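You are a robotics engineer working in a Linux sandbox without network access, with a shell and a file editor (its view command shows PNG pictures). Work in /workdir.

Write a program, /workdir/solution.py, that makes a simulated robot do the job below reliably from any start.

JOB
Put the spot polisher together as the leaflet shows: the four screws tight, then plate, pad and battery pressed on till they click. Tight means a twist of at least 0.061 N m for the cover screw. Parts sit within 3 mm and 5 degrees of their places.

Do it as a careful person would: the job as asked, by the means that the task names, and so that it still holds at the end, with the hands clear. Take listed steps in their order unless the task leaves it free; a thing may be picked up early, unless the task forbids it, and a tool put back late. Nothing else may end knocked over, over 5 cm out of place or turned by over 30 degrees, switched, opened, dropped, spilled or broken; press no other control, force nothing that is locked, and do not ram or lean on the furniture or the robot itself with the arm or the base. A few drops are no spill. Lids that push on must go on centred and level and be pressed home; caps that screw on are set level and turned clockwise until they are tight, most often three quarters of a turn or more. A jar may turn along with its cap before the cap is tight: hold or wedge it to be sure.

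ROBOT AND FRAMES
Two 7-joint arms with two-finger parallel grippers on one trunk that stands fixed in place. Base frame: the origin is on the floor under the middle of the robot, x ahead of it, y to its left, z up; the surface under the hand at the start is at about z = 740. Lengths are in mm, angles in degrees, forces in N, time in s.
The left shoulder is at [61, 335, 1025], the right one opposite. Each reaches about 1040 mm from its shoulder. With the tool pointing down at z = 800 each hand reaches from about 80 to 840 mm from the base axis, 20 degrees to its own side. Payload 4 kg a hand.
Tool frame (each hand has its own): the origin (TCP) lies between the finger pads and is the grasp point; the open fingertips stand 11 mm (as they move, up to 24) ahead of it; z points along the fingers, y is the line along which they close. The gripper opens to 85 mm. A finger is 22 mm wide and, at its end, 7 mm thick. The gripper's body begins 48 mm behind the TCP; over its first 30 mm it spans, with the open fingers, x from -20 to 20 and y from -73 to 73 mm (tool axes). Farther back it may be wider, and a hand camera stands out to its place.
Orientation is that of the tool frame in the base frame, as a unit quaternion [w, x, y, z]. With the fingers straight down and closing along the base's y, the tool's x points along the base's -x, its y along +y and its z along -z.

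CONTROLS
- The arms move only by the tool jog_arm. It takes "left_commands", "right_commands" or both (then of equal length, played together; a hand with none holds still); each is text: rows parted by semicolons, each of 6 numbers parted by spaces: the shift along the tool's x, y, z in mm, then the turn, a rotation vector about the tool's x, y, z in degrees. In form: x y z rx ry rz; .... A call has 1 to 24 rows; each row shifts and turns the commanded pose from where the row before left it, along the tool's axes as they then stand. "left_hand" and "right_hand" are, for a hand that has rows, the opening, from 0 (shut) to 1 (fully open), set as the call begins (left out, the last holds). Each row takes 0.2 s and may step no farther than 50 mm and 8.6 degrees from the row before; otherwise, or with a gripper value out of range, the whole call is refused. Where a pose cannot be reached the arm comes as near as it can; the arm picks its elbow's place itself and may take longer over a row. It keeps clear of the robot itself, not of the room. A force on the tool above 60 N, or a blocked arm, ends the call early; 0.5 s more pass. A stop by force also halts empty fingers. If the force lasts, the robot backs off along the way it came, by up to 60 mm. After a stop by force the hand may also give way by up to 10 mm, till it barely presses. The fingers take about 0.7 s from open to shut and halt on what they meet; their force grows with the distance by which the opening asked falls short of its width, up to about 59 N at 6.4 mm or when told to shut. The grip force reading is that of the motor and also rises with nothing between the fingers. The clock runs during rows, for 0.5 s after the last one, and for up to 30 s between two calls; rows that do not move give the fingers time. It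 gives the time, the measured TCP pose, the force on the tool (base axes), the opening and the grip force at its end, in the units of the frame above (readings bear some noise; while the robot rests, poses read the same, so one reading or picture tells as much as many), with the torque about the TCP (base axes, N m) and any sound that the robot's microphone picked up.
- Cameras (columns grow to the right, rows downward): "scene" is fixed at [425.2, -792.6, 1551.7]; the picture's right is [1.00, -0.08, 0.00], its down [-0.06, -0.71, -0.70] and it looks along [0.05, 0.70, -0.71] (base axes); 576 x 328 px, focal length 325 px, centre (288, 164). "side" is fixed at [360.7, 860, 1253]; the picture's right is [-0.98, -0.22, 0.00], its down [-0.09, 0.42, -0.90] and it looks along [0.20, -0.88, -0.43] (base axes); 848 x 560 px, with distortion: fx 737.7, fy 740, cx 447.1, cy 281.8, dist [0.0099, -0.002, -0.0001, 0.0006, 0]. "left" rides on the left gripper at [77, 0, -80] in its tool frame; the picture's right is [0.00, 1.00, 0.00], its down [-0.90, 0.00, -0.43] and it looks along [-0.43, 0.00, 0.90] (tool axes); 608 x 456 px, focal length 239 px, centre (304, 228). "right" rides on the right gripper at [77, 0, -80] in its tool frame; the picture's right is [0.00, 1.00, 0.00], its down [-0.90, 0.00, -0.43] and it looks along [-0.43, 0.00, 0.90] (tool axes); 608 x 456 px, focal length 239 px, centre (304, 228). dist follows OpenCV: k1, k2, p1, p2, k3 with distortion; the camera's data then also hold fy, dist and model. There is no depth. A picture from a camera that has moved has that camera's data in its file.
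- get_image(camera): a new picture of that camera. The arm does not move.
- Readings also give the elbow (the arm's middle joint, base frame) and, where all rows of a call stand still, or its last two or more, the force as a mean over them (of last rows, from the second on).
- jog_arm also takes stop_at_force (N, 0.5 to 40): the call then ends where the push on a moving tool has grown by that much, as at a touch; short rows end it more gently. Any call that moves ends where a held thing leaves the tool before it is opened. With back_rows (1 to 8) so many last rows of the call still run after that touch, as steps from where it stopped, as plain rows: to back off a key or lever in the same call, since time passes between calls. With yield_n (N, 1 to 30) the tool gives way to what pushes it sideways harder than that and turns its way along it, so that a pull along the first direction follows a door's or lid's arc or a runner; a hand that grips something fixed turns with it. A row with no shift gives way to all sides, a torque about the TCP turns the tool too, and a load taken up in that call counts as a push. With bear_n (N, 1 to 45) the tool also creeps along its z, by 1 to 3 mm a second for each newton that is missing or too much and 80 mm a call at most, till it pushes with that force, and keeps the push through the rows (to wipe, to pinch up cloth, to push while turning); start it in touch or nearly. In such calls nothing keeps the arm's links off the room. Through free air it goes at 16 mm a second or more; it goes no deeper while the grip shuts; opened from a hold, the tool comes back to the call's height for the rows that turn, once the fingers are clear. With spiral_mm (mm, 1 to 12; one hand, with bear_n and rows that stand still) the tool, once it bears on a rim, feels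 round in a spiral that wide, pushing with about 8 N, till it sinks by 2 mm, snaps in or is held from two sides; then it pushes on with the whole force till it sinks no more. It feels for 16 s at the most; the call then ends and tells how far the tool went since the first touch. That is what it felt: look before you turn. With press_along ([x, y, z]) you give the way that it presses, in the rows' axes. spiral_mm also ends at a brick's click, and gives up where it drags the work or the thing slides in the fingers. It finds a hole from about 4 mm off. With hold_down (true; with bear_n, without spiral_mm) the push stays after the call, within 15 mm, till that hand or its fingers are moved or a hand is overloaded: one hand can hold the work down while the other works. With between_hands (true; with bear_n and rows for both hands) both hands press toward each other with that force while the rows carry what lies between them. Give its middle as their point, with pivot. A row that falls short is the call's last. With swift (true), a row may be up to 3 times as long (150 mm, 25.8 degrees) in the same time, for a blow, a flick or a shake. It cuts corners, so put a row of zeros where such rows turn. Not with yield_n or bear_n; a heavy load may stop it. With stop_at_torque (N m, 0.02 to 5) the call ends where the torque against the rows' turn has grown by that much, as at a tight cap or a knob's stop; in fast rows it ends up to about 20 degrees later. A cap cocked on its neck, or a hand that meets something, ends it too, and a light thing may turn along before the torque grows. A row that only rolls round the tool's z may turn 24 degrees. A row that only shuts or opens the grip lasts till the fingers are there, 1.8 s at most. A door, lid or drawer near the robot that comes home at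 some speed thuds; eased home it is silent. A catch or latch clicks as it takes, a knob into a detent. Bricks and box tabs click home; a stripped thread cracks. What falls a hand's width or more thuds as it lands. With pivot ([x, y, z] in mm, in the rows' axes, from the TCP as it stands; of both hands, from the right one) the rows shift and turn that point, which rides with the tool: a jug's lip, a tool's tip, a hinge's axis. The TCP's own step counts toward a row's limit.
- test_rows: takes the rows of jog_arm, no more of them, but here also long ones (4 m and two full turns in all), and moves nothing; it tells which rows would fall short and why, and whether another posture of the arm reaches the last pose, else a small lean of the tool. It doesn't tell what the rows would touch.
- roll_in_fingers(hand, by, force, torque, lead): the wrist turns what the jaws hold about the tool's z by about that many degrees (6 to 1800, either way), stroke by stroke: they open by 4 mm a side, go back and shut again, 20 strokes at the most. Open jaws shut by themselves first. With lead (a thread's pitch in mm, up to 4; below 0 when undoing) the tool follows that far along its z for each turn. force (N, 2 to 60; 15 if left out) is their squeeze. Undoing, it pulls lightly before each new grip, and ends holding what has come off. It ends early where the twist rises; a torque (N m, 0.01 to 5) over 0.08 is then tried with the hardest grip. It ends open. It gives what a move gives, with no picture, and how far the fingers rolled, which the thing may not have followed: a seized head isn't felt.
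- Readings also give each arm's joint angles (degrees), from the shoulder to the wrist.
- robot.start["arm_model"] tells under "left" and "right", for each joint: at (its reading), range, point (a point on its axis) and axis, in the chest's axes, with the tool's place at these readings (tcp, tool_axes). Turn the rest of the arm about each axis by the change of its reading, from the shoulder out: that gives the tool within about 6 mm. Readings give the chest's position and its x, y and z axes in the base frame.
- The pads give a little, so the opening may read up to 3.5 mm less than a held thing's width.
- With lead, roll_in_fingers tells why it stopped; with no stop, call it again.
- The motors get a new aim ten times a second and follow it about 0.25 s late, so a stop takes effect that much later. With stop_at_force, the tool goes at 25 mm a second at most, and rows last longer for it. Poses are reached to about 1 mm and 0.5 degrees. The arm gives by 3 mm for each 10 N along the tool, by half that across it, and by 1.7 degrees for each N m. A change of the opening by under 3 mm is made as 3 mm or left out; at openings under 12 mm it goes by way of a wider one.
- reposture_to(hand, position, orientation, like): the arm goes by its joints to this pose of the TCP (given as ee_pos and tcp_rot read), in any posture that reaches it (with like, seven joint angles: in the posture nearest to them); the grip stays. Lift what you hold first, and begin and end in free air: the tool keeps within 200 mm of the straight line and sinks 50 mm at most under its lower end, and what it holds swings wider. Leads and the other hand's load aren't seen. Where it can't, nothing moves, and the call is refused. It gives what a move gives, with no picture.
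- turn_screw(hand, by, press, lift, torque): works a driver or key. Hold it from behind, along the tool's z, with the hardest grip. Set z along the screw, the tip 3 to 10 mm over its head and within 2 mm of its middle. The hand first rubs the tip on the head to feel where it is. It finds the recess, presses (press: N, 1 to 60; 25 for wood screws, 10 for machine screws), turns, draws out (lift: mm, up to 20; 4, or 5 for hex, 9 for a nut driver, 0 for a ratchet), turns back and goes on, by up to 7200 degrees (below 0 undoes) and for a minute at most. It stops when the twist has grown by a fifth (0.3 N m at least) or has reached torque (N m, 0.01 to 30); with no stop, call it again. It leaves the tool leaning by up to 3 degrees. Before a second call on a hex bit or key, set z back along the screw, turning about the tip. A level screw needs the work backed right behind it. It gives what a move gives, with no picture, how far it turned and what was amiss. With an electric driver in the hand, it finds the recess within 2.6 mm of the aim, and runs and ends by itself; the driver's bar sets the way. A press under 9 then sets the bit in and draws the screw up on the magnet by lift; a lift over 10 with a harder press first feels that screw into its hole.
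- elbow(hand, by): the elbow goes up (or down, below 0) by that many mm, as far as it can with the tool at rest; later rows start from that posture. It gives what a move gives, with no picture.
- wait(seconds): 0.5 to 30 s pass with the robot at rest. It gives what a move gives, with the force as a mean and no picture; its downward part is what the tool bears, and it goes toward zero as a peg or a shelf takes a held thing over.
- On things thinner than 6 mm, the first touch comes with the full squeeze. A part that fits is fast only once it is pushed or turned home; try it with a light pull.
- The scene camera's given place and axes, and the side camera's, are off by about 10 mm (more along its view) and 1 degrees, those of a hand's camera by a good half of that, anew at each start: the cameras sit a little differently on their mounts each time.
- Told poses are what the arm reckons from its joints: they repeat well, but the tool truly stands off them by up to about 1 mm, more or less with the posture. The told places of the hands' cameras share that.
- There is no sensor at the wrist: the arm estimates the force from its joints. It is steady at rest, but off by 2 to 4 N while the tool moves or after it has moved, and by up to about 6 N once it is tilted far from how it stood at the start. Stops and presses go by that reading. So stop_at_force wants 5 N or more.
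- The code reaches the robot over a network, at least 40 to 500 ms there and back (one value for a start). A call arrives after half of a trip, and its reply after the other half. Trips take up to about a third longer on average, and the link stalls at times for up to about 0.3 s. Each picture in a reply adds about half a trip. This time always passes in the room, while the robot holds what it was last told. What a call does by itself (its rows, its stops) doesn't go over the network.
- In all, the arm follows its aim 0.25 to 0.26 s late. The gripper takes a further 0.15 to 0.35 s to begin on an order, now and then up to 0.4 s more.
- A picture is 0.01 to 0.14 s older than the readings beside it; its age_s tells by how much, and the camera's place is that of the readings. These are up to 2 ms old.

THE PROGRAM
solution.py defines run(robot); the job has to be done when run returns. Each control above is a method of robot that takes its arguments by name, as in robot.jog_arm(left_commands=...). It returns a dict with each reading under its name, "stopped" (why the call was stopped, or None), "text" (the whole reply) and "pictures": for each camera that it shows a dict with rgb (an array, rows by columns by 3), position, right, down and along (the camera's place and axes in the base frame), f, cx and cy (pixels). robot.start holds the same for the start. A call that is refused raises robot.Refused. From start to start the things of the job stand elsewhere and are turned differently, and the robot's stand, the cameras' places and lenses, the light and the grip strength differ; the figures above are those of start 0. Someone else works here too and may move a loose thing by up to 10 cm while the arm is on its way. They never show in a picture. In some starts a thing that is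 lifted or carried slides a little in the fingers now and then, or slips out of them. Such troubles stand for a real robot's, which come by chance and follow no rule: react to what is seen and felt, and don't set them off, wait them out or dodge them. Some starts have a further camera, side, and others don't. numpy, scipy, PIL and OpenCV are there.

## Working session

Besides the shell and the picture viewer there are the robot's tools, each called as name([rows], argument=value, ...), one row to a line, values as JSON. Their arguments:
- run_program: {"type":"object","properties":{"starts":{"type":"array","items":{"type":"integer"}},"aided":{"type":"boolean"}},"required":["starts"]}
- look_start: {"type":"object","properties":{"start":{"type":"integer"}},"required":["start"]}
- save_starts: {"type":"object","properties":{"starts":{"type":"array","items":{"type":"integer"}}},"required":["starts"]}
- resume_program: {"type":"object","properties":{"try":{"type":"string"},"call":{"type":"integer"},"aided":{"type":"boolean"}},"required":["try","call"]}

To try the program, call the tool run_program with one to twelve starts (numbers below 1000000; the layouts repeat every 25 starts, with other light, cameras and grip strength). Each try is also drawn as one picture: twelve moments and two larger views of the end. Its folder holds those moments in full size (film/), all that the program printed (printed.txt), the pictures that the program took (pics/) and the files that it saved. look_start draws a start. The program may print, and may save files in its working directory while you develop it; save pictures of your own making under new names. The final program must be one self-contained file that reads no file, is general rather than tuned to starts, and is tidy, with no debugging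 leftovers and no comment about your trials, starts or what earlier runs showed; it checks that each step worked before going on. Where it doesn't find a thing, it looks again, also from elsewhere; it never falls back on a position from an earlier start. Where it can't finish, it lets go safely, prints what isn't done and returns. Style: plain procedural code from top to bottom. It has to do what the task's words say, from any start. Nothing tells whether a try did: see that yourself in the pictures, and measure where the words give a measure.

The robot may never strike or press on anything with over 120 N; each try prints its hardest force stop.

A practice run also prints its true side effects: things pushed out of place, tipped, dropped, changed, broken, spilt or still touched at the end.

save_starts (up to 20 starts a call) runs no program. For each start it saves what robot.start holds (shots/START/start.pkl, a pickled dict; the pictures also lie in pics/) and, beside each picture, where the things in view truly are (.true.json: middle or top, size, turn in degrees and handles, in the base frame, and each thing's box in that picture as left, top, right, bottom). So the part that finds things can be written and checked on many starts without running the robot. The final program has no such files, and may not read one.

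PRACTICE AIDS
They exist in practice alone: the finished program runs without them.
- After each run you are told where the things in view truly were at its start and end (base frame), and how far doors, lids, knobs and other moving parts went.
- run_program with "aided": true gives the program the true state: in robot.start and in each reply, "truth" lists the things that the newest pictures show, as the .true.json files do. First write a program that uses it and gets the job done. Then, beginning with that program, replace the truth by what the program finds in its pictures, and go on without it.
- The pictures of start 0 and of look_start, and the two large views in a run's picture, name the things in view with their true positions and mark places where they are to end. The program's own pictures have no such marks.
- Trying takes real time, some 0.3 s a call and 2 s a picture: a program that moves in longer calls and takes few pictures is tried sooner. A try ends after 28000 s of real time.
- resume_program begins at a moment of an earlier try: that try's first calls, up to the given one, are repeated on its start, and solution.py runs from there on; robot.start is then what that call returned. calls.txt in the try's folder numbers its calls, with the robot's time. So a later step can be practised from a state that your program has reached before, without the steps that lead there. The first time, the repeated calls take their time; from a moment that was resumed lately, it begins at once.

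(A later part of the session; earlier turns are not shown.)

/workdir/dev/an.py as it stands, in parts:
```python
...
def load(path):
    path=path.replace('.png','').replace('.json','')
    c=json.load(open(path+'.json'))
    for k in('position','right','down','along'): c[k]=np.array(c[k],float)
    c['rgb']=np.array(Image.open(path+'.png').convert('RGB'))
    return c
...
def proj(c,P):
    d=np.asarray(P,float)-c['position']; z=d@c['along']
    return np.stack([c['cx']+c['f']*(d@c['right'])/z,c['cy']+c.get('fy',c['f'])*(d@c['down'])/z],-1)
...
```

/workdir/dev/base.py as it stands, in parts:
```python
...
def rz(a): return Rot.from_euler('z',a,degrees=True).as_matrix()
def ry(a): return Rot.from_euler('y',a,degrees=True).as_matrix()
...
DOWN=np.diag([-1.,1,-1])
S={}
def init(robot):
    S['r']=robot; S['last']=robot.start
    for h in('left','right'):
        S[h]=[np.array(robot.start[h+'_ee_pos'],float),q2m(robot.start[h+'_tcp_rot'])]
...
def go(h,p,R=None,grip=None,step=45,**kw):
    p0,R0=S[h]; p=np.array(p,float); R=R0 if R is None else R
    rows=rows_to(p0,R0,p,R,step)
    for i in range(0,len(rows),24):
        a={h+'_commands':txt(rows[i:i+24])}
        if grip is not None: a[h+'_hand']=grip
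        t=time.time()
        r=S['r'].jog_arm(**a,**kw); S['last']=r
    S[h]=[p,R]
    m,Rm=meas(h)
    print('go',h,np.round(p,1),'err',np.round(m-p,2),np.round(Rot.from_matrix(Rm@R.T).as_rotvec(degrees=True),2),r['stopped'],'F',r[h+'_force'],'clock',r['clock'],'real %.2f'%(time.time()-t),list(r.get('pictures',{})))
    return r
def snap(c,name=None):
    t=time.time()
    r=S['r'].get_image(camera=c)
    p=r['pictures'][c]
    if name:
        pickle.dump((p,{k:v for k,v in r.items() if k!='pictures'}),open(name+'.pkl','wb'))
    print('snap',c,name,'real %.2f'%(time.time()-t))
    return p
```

View /workdir/tmp/a.png

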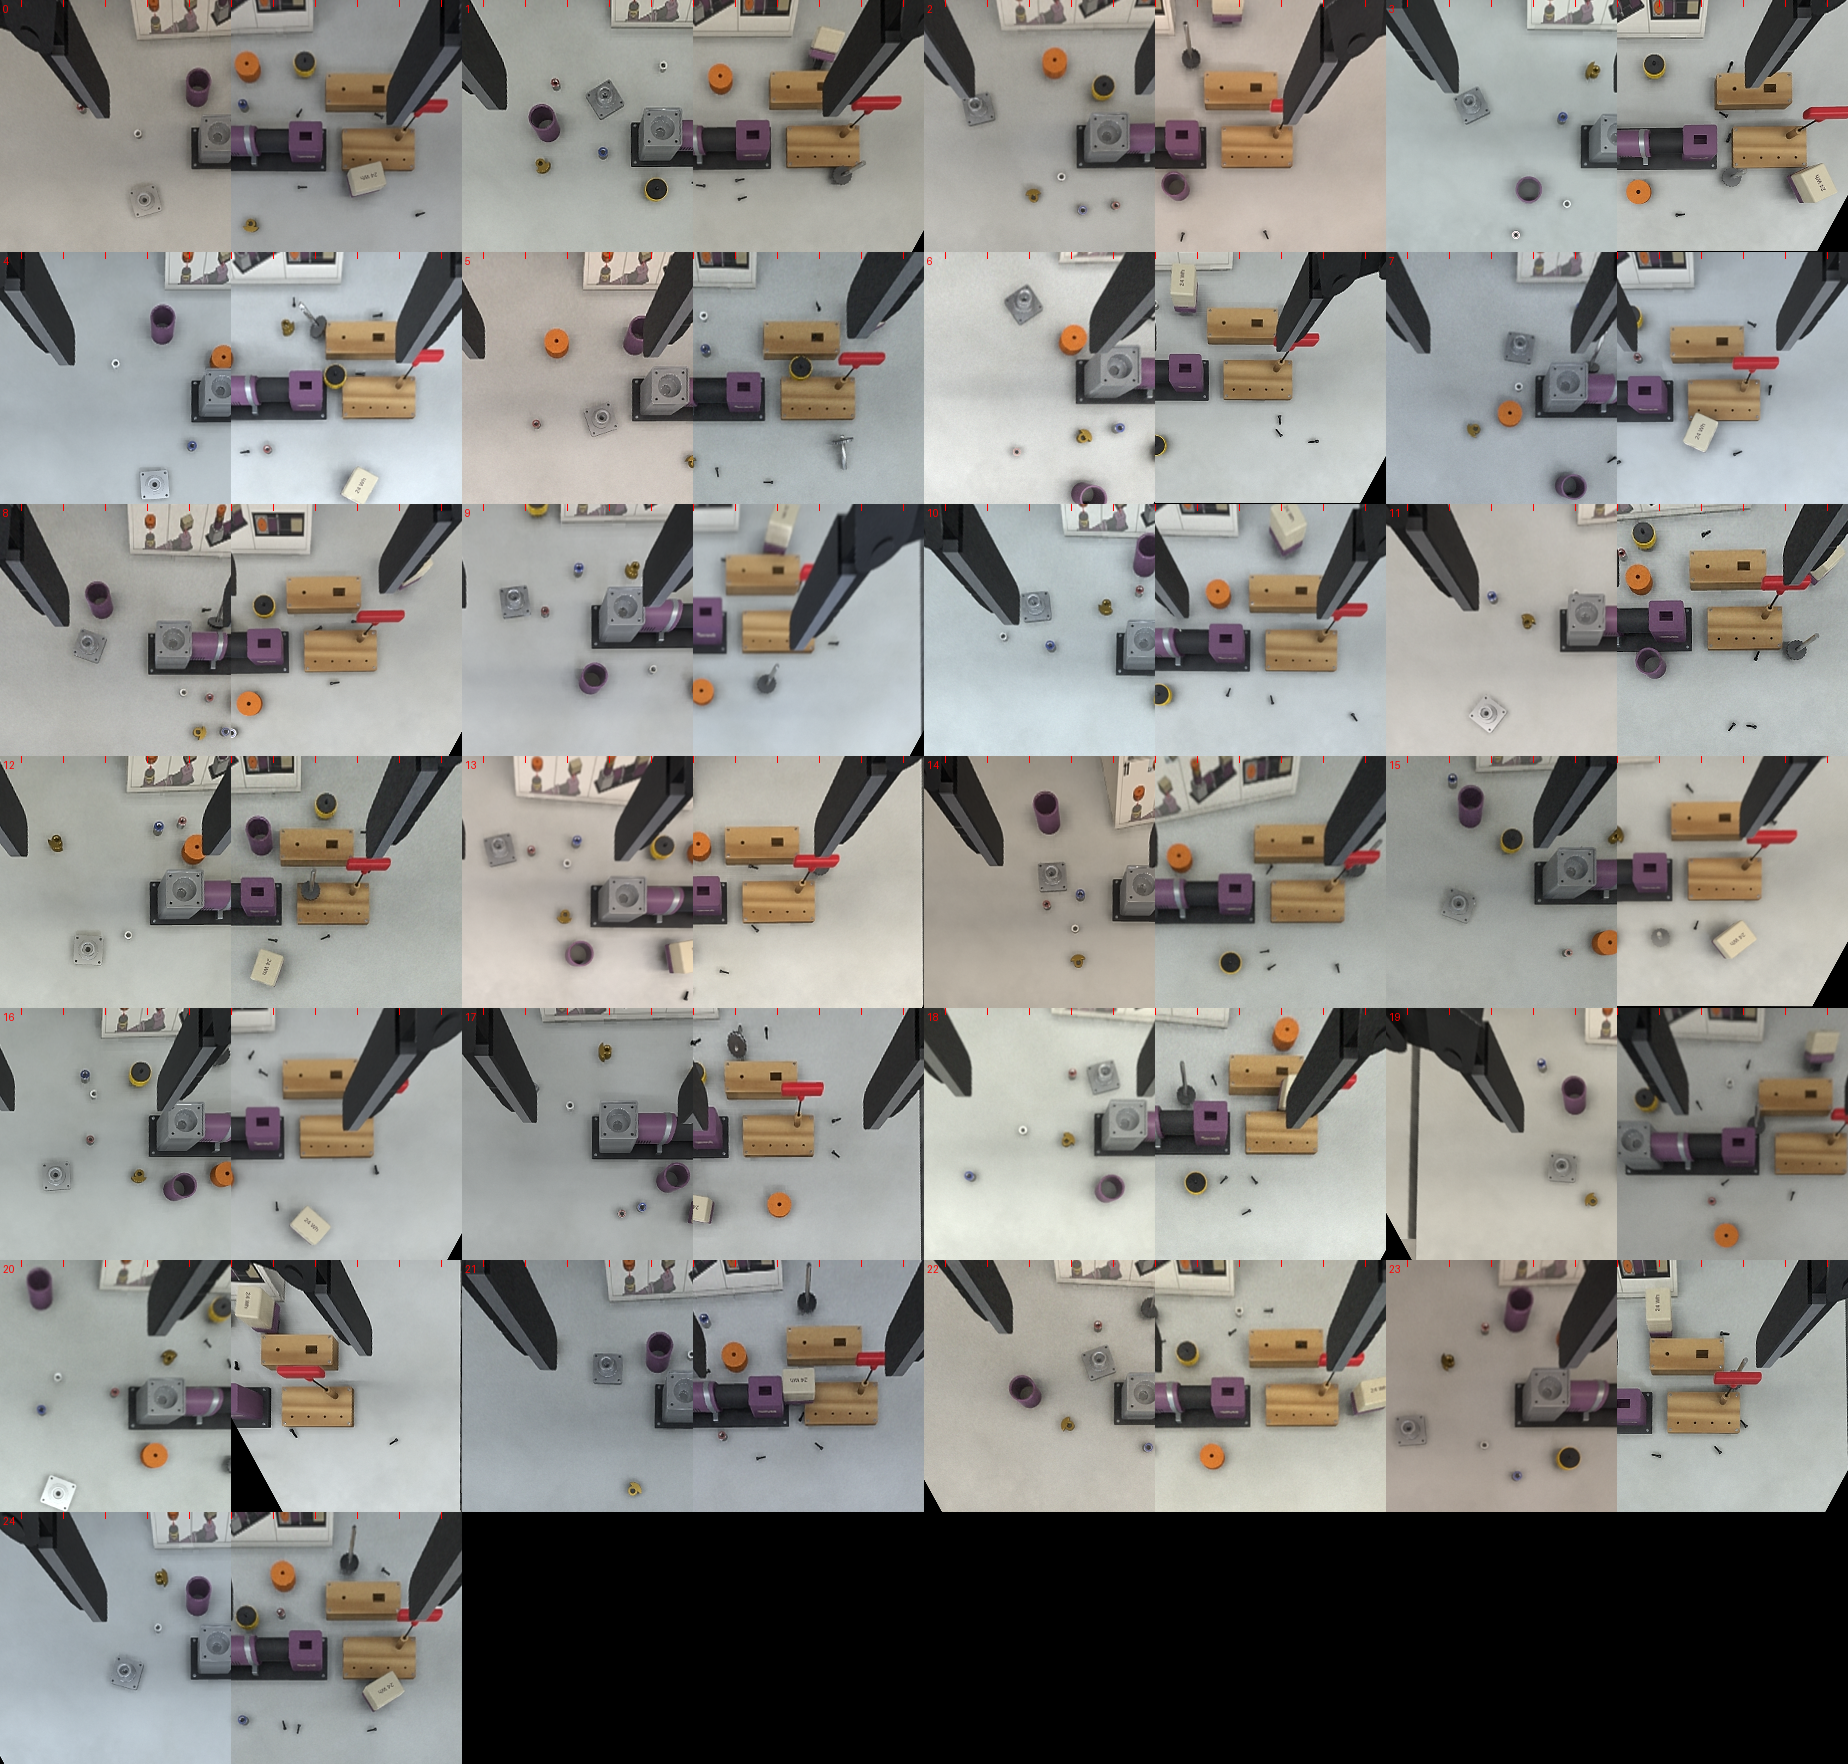

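```bash
cd /workdir; python3 - <<'E'
s=open('dev/base.py').read()
s=s.replace("    return r\ndef snap","    if np.linalg.norm(m-p)>4: S[h]=[m,Rm]\n    return r\ndef snap")
s=s.replace("    if name:\n        pickle.dump((p,{k:v for k,v in r.items() if k!='pictures'}),open(name+'.pkl','wb'))\n","    if name:\n        pickle.dump(({k:v for k,v in p.items()},{k:v for k,v in r.items() if k!='pictures'}),open(name+'.pkl','wb'))\n")
open('dev/base.py','w').write(s)
E
cat dev/base.py > solution.py; cat >> solution.py <<'E'
def run(robot):
    init(robot)
    go('right',[419,-420,1071],rz(-20)@DOWN)
    R=ry(-50)@DOWN
    go('left',[750,200,1000],R)
    for i,(x,y,z) in enumerate([(950,150,990),(940,40,985),(912,40,920),(908,150,920),(868,150,850),(872,30,850)]):
        go('left',[x,y,z],R)
        snap('left','leafL%d'%i)
    go('left',[750,200,1000],R)
    go('left',[450,400,1000],rz(20)@DOWN)
    go('right',[750,-200,1020],R)
    for i,(x,y,z) in enumerate([(965,-135,990),(955,-60,990),(920,-20,920),(924,-120,920),(885,-110,850)]):
        go('right',[x,y,z],R)
        snap('right','leafR%d'%i)
    go('right',[750,-200,1020],R)
    go('right',[600,-250,950],DOWN)
    r=robot.test_rows(right_commands='-300 0 0 0 0 0; 0 0 0 0 0 -90; 0 100 0 0 0 0')
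    print(r)
E
```

```text
(no output)
```

run_program(starts=[0])

```text
start 0: the program ran to its end; ended at 39 s after 30 calls; force stops 0; side effects: none; picture: runs/005_start0/film.png
truly, at the start (base frame, mm): small red bearing middle [677.0, 361.0, 746.0], turned 56.0 degrees; spindle gear middle [771.0, -422.0, 780.0], turned 119.0 degrees; gear cover middle [452.0, 208.0, 751.0], turned -75.0 degrees; large blue bearing middle [682.0, -32.0, 747.0], turned -23.0 degrees; spindle spacer middle [615.0, 224.0, 744.0], turned -126.0 degrees; brass counterweight middle [399.0, -50.0, 746.0], turned 177.0 degrees; head shroud middle [711.0, 80.0, 761.0], turned -39.0 degrees; cover screw middle [670.0, -163.0, 743.0], turned 38.0 degrees; cover screw middle [664.0, -353.0, 743.0], turned 148.0 degrees; cover screw middle [429.0, -454.0, 743.0], turned -5.0 degrees; cover screw middle [492.0, -171.0, 743.0], turned -153.0 degrees; backing plate middle [770.0, -176.0, 755.0], turned 65.0 degrees; spot pad middle [768.0, -44.0, 751.0], turned 78.0 degrees; slim battery pack middle [495.0, -310.0, 769.0], turned 105.0 degrees; tee hex key middle [605.0, -395.0, 797.0], turned -90.0 degrees
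truly, at the end (base frame, mm): small red bearing middle [677.0, 361.0, 746.0], turned 56.0 degrees; spindle gear middle [771.0, -422.0, 780.0], turned 119.0 degrees; gear cover middle [452.0, 208.0, 751.0], turned -75.0 degrees; large blue bearing middle [682.0, -32.0, 747.0], turned -23.0 degrees; spindle spacer middle [615.0, 224.0, 744.0], turned -126.0 degrees; brass counterweight middle [399.0, -50.0, 746.0], turned 177.0 degrees; head shroud middle [711.0, 80.0, 761.0], turned -39.0 degrees; cover screw middle [670.0, -163.0, 743.0], turned 38.0 degrees; cover screw middle [664.0, -353.0, 743.0], turned 148.0 degrees; cover screw middle [429.0, -454.0, 743.0], turned -5.0 degrees; cover screw middle [492.0, -171.0, 743.0], turned -153.0 degrees; backing plate middle [770.0, -176.0, 755.0], turned 65.0 degrees; spot pad middle [768.0, -44.0, 751.0], turned 78.0 degrees; slim battery pack middle [495.0, -310.0, 769.0], turned 105.0 degrees; tee hex key middle [605.0, -395.0, 797.0], turned -90.0 degrees
1.5] clock 8.7 real 1.83 []
snap left leafL1 real 0.90
go left [912.  40. 920.] err [ 0.9 -0.8 -0.6] [-0.15  0.05  0.06] None F [-0.3, 2.9, -0.8] clock 10.9 real 1.74 []
snap left leafL2 real 0.93
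go left [908. 150. 920.] err [0.5 0.  0.2] [-0.15 -0.05  0.06] None F [-0.8, 2.8, -2.1] clock 12.7 real 1.32 []
snap left leafL3 real 1.07
go left [868. 150. 850.] err [ 0.5 -0.2 -0.6] [-0.15 -0.05  0.06] None F [-1.6, 2.8, -2.0] clock 14.3 real 1.18 []
snap left leafL4 real 0.83
go left [872.  30. 850.] err [0.4 0.4 0.5] [-0.15 -0.05  0.06] None F [-1.1, 2.9, -2.0] clock 16.7 real 1.82 []
snap left leafL5 real 1.02
go left [ 750.  200. 1000.] err [-0.4  0.9  0.1] [-0.21 -0.05 -0.1 ] None F [-0.4, 3.6, -1.2] clock 18.9 real 1.90 []
go left [ 450.  400. 1000.] err [ 0.9 -0.5 -0.1] [-0.13  0.09 -0.3 ] None F [0.6, 0.7, -0.7] clock 22.2 real 3.26 []
go right [ 750. -200. 1020.] err [-0.3  0.5  0.1] [ 0.21 -0.16  0.1 ] None F [-1.3, -0.3, -1.1] clock 24.9 real 2.81 []
go right [ 965. -135.  990.] err [-0.3 -0.1 -0.2] [ 0.26 -0.05 -0.01] None F [-1.6, -0.3, -0.7] clock 27.0 real 2.23 []
snap right leafR0 real 0.85
go right [955. -60. 990.] err [ 0.1 -1.   0.2] [ 0.3  -0.16 -0.11] None F [-1.1, -0.8, -1.5] clock 28.7 real 1.35 []
snap right leafR1 real 0.85
go right [920. -20. 920.] err [0.3 0.6 0. ] [ 0.26 -0.16 -0.01] None F [-1.1, -0.9, -2.4] clock 31.0 real 1.87 []
snap right leafR2 real 1.10
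go right [ 924. -120.  920.] err [0.4 0.1 0.5] [ 0.26 -0.31 -0.01] None F [-1.0, -0.4, -2.4] clock 32.7 real 1.36 []
snap right leafR3 real 0.97
go right [ 885. -110.  850.] err [ 0.6 -0.1  0.5] [ 0.3  -0.41 -0.11] None F [-1.2, -0.5, -1.2] clock 34.3 real 1.45 []
snap right leafR4 real 0.97
go right [ 750. -200. 1020.] err [ 0.   0.8 -1.9] [ 0.26 -0.05 -0.01] None F [-1.1, 0.0, -2.4] clock 36.5 real 1.92 []
go right [ 600. -250.  950.] err [ 0.3  0.2 -1. ] [ 0.11 -0.34  0.  ] None F [0.4, -0.3, -0.5] clock 38.9 real 2.77 []
{'stopped': None, 'text': 'right hand would fall short: row 1, 2, 3 (row 1: joint 4 at its end (1 is at the shoulder); short by 147.0 mm and 0.0 degrees; no clear posture reaches the last pose from here; it does with the tool turned by [0.0, -30.0, 0.0] degrees about the base axes)', 'right hand would fall short': 'row 1, 2, 3 (row 1: joint 4 at its end (1 is at the shoulder); short by 147.0 mm and 0.0 degrees; no clear posture reaches the last pose from here; it does with the tool turned by [0.0, -30.0, 0.0] degrees about the base axes)', 'pictures': {}}
```

```bash
cd /workdir; python3 - <<'E'
import sys; sys.path.insert(0,'dev')
from an import *
fs=[f for f in sorted(glob.glob('runs/005_start0/pics/*.png')) if '000_' not in f]
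O=np.array([1001.6,231.2,998.5]);U=np.array([1019.4,-186.4,997.4])-O;V=np.array([853,222.7,738.7])-O
s=4
uu,vv=np.meshgrid(np.arange(420*s)/420/s,np.arange(300*s)/300/s)
P=O+uu[...,None]*U+vv[...,None]*V
best=np.zeros(P.shape[:2]);out=np.zeros(P.shape,np.uint8)
for f in fs:
    c=load(f);uv=proj(c,P).astype(np.float32)
    im=cv2.remap(c['rgb'],uv[...,0]-.5,uv[...,1]-.5,cv2.INTER_CUBIC)
    u,v=uv[...,0],uv[...,1]
    ok=(u>2)&(u<606)&(v>2)&((v<255)|((abs(u-304)<75)&(v<380)))
    z=(P-c['position'])@c['along']
    sc=ok/np.linalg.norm(P-c['position'],axis=-1)
    m=sc>best;best[m]=sc[m];out[m]=im[m]
Image.fromarray(out).save('tmp/leaf.png')
E
```

```text
(no output)
```

View /workdir/tmp/leaf.png

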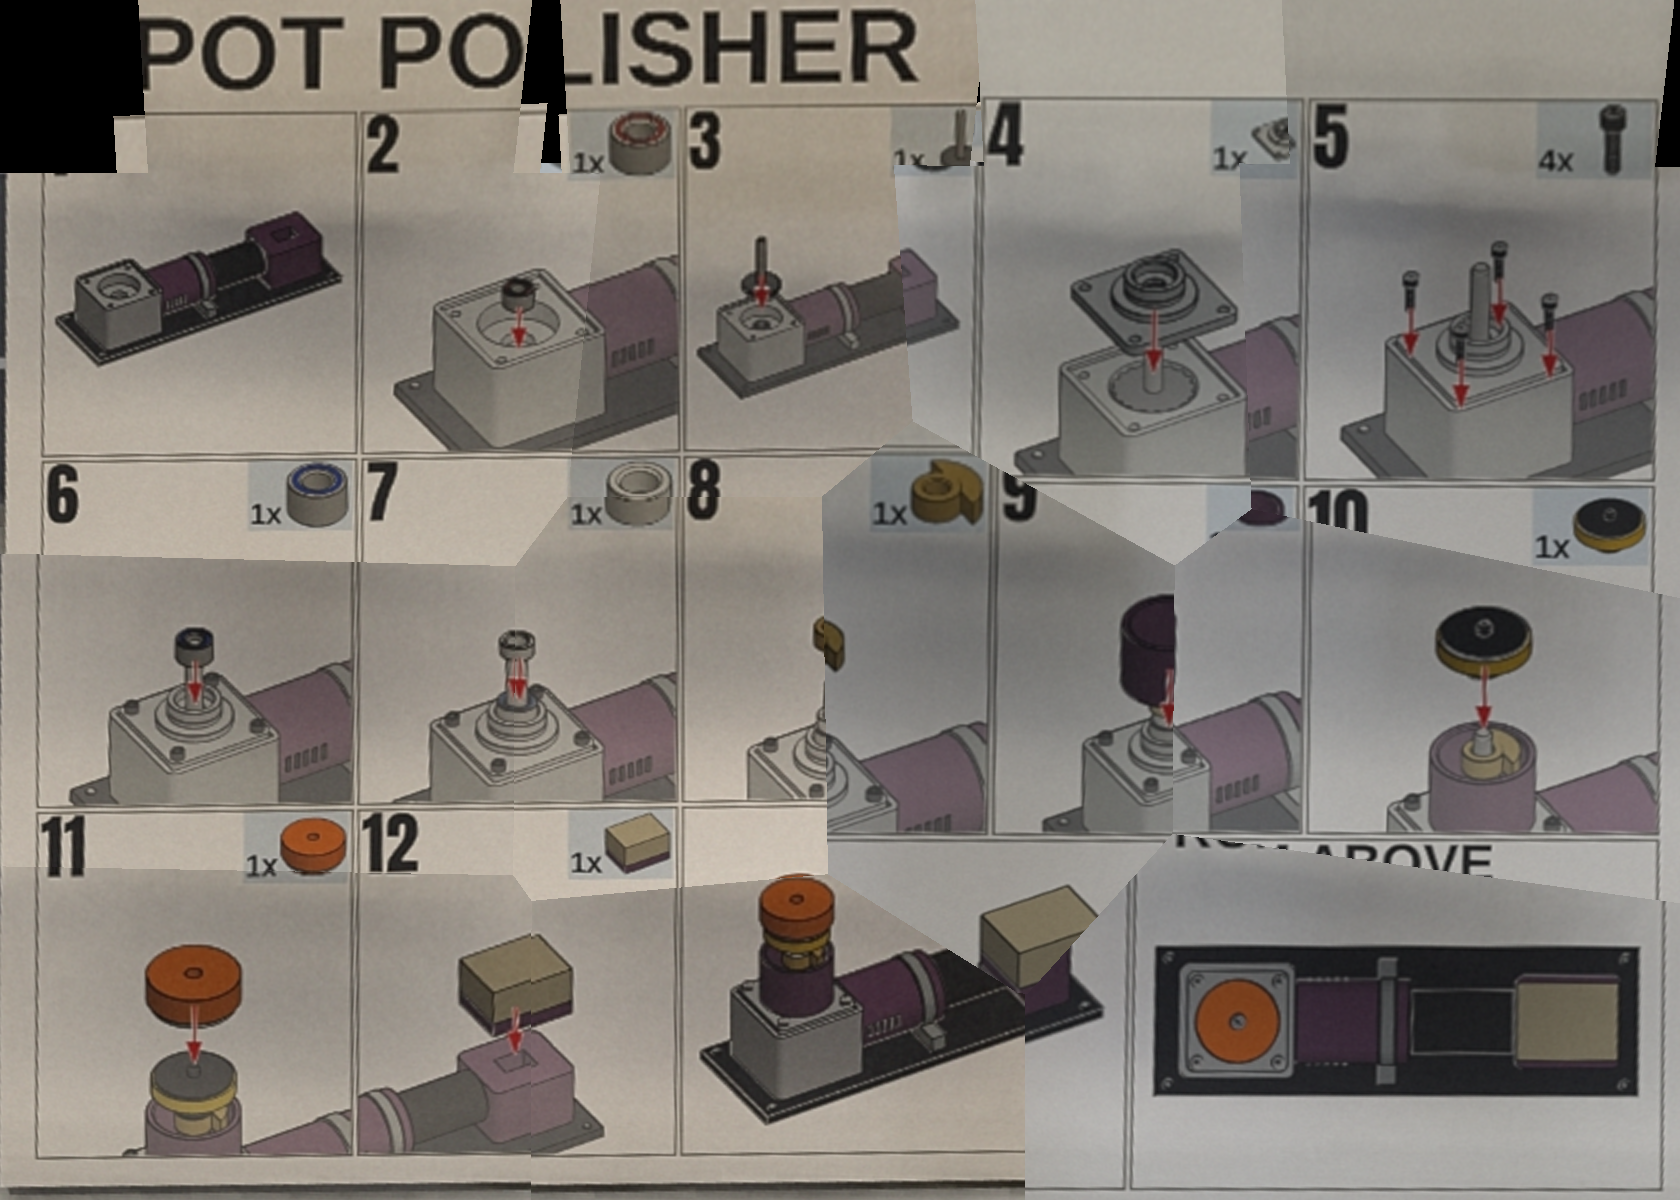

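```bash
cd /workdir; cat dev/base.py > solution.py; cat >> solution.py <<'E'
CAM=np.array([77,0,-80.]); ALONG=np.array([-0.43,0,0.903])
def view(h,P,yaw,tilt,dist,name,off=0):
    R=rz(yaw)@ry(-tilt)@DOWN
    d=R@ry(-off)@ALONG
    p=np.array(P)-d*dist-R@CAM
    p0=S[h][0]
    if np.linalg.norm((p-p0)[:2])>90:
        go(h,[p0[0],p0[1],max(p0[2],900)])
        go(h,[p[0],p[1],max(p[2],900)],R)
    go(h,p,R,stop_at_force=None) if False else go(h,p,R)
    snap(h,name)
def run(robot):
    init(robot)
    T={}
    for t in robot.start['truth']: T.setdefault(t['name'],[]).append(t)
    key=T['tee hex key'][0]['centre']
    red=T['small red bearing'][0]['centre']
    s={677:0,465:15,470:6,522:5}[int(red[0])]
    todo={0:['gear cover','spindle spacer','small red bearing','H','brass counterweight','cover screw'],15:['spot pad','spindle gear','slim battery pack'],6:['backing plate','large blue bearing','head shroud'],5:['spindle gear','K']}[s]
    go('right',[400,-400,1050],rz(-30)@DOWN)
    for n in todo:
        if n=='H':
            H=np.array(key)+[-25,430,0]; H[2]=800
            for i,(yaw,tilt,dist,off) in enumerate([(0,0,140,0),(0,-20,110,0),(60,-20,110,0),(120,0,140,0),(0,30,120,10)]):
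                view('left',H,yaw,tilt,dist,'H%d'%i,off)
            go('left',[450,400,1000],rz(20)@DOWN)
            continue
        if n=='K':
            K=np.array(key)
            for i,(d,yaw,tilt,dist,off) in enumerate([((-50,70,-45),0,-10,190,10),((0,0,30),0,0,190,0),((0,0,0),-30,35,160,10),((100,70,-40),0,0,220,0),((-25,220,0),0,-15,130,0),((-25,220,0),-60,0,160,0)]):
                view('right',K+d,yaw,tilt,dist,'K%d'%i,off)
            continue
        t=min(T[n],key=lambda t:t['centre'][0]); P=np.array(t['centre'])
        h='left' if P[1]>-30 else 'right'; sg=1 if h=='left' else -1
        o='left' if h=='right' else 'right'
        if abs(S[o][0][1])<380:
            go(o,[S[o][0][0],S[o][0][1],1000]); go(o,[400,-sg*400,1050],rz(-sg*30)@DOWN)
        big=t['size'][2]>40
        for i,(yaw,tilt,dist,off) in enumerate([(0,-20,100,5),(0,0,115,10),(0,40,105,15),(sg*70,0,115,10),(sg*70,-20,100,5)]):
            view(h,P+[0,0,10 if big else 0],yaw,tilt,dist+(35 if big else 0)+t['size'][2]*.3,n.split()[-1]+str(i)+n[0],off)
        go(h,S[h][0]+[0,0,80],rz(sg*20)@DOWN)
E
python3 - <<'E'
import numpy as np
from scipy.spatial.transform import Rotation as Rot
ry=lambda a:Rot.from_euler('y',a,degrees=True).as_matrix()
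DOWN=np.diag([-1.,1,-1]);CAM=np.array([77,0,-80.]); ALONG=np.array([-0.43,0,0.903])
for tilt,dist,off in [(-20,100,5),(0,115,10),(40,105,15),(-20,110,0),(30,120,10)]:
  for o in(off,-off):
    R=ry(-tilt)@DOWN; d=R@ry(-o)@ALONG
    print(tilt,dist,o,np.round(-d*dist-R@CAM),np.round(-d*dist))
E
```

```text
-20 100 5 [27. -0. -3.] [-18.  -0.  98.]
-20 100 -5 [44. -0. -1.] [ -1.  -0. 100.]
0 115 10 [10. -0. 14.] [-67.  -0.  94.]
0 115 -10 [46. -0. 31.] [-31.  -0. 111.]
40 105 15 [ 7. -0.  6.] [-104.   -0.   17.]
40 105 -15 [29. -0. 55.] [-81.  -0.  67.]
-20 110 0 [35. -0.  8.] [-10.  -0. 110.]
-20 110 0 [35. -0.  8.] [-10.  -0. 110.]
30 120 10 [-2. -0. 19.] [-109.   -0.   50.]
30 120 -10 [21. -0. 53.] [-86.  -0.  84.]
```

```bash
cd /workdir; python3 - <<'E'
s=open('solution.py').read()
s=s.replace("def view(h,P,yaw,tilt,dist,name,off=0):","def view(h,P,yaw,tilt,dist,name,off=0,top=0):")
s=s.replace("d=R@ry(-off)@ALONG\n    p=np.array(P)-d*dist-R@CAM","d=R@ry(off)@ALONG\n    p=np.array(P)-d*dist-R@CAM\n    if p[2]<top+22: p=p-d*(top+22-p[2])/-d[2]")
s=s.replace("'H%d'%i,off)","'H%d'%i,off,812)").replace("'K%d'%i,off)","'K%d'%i,off,860 if i<4 else 815)").replace("+n[0],off)","+n[0],off,t['foot_top_z'][1])")
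open('solution.py','w').write(s)
E
```

```text
(no output)
```

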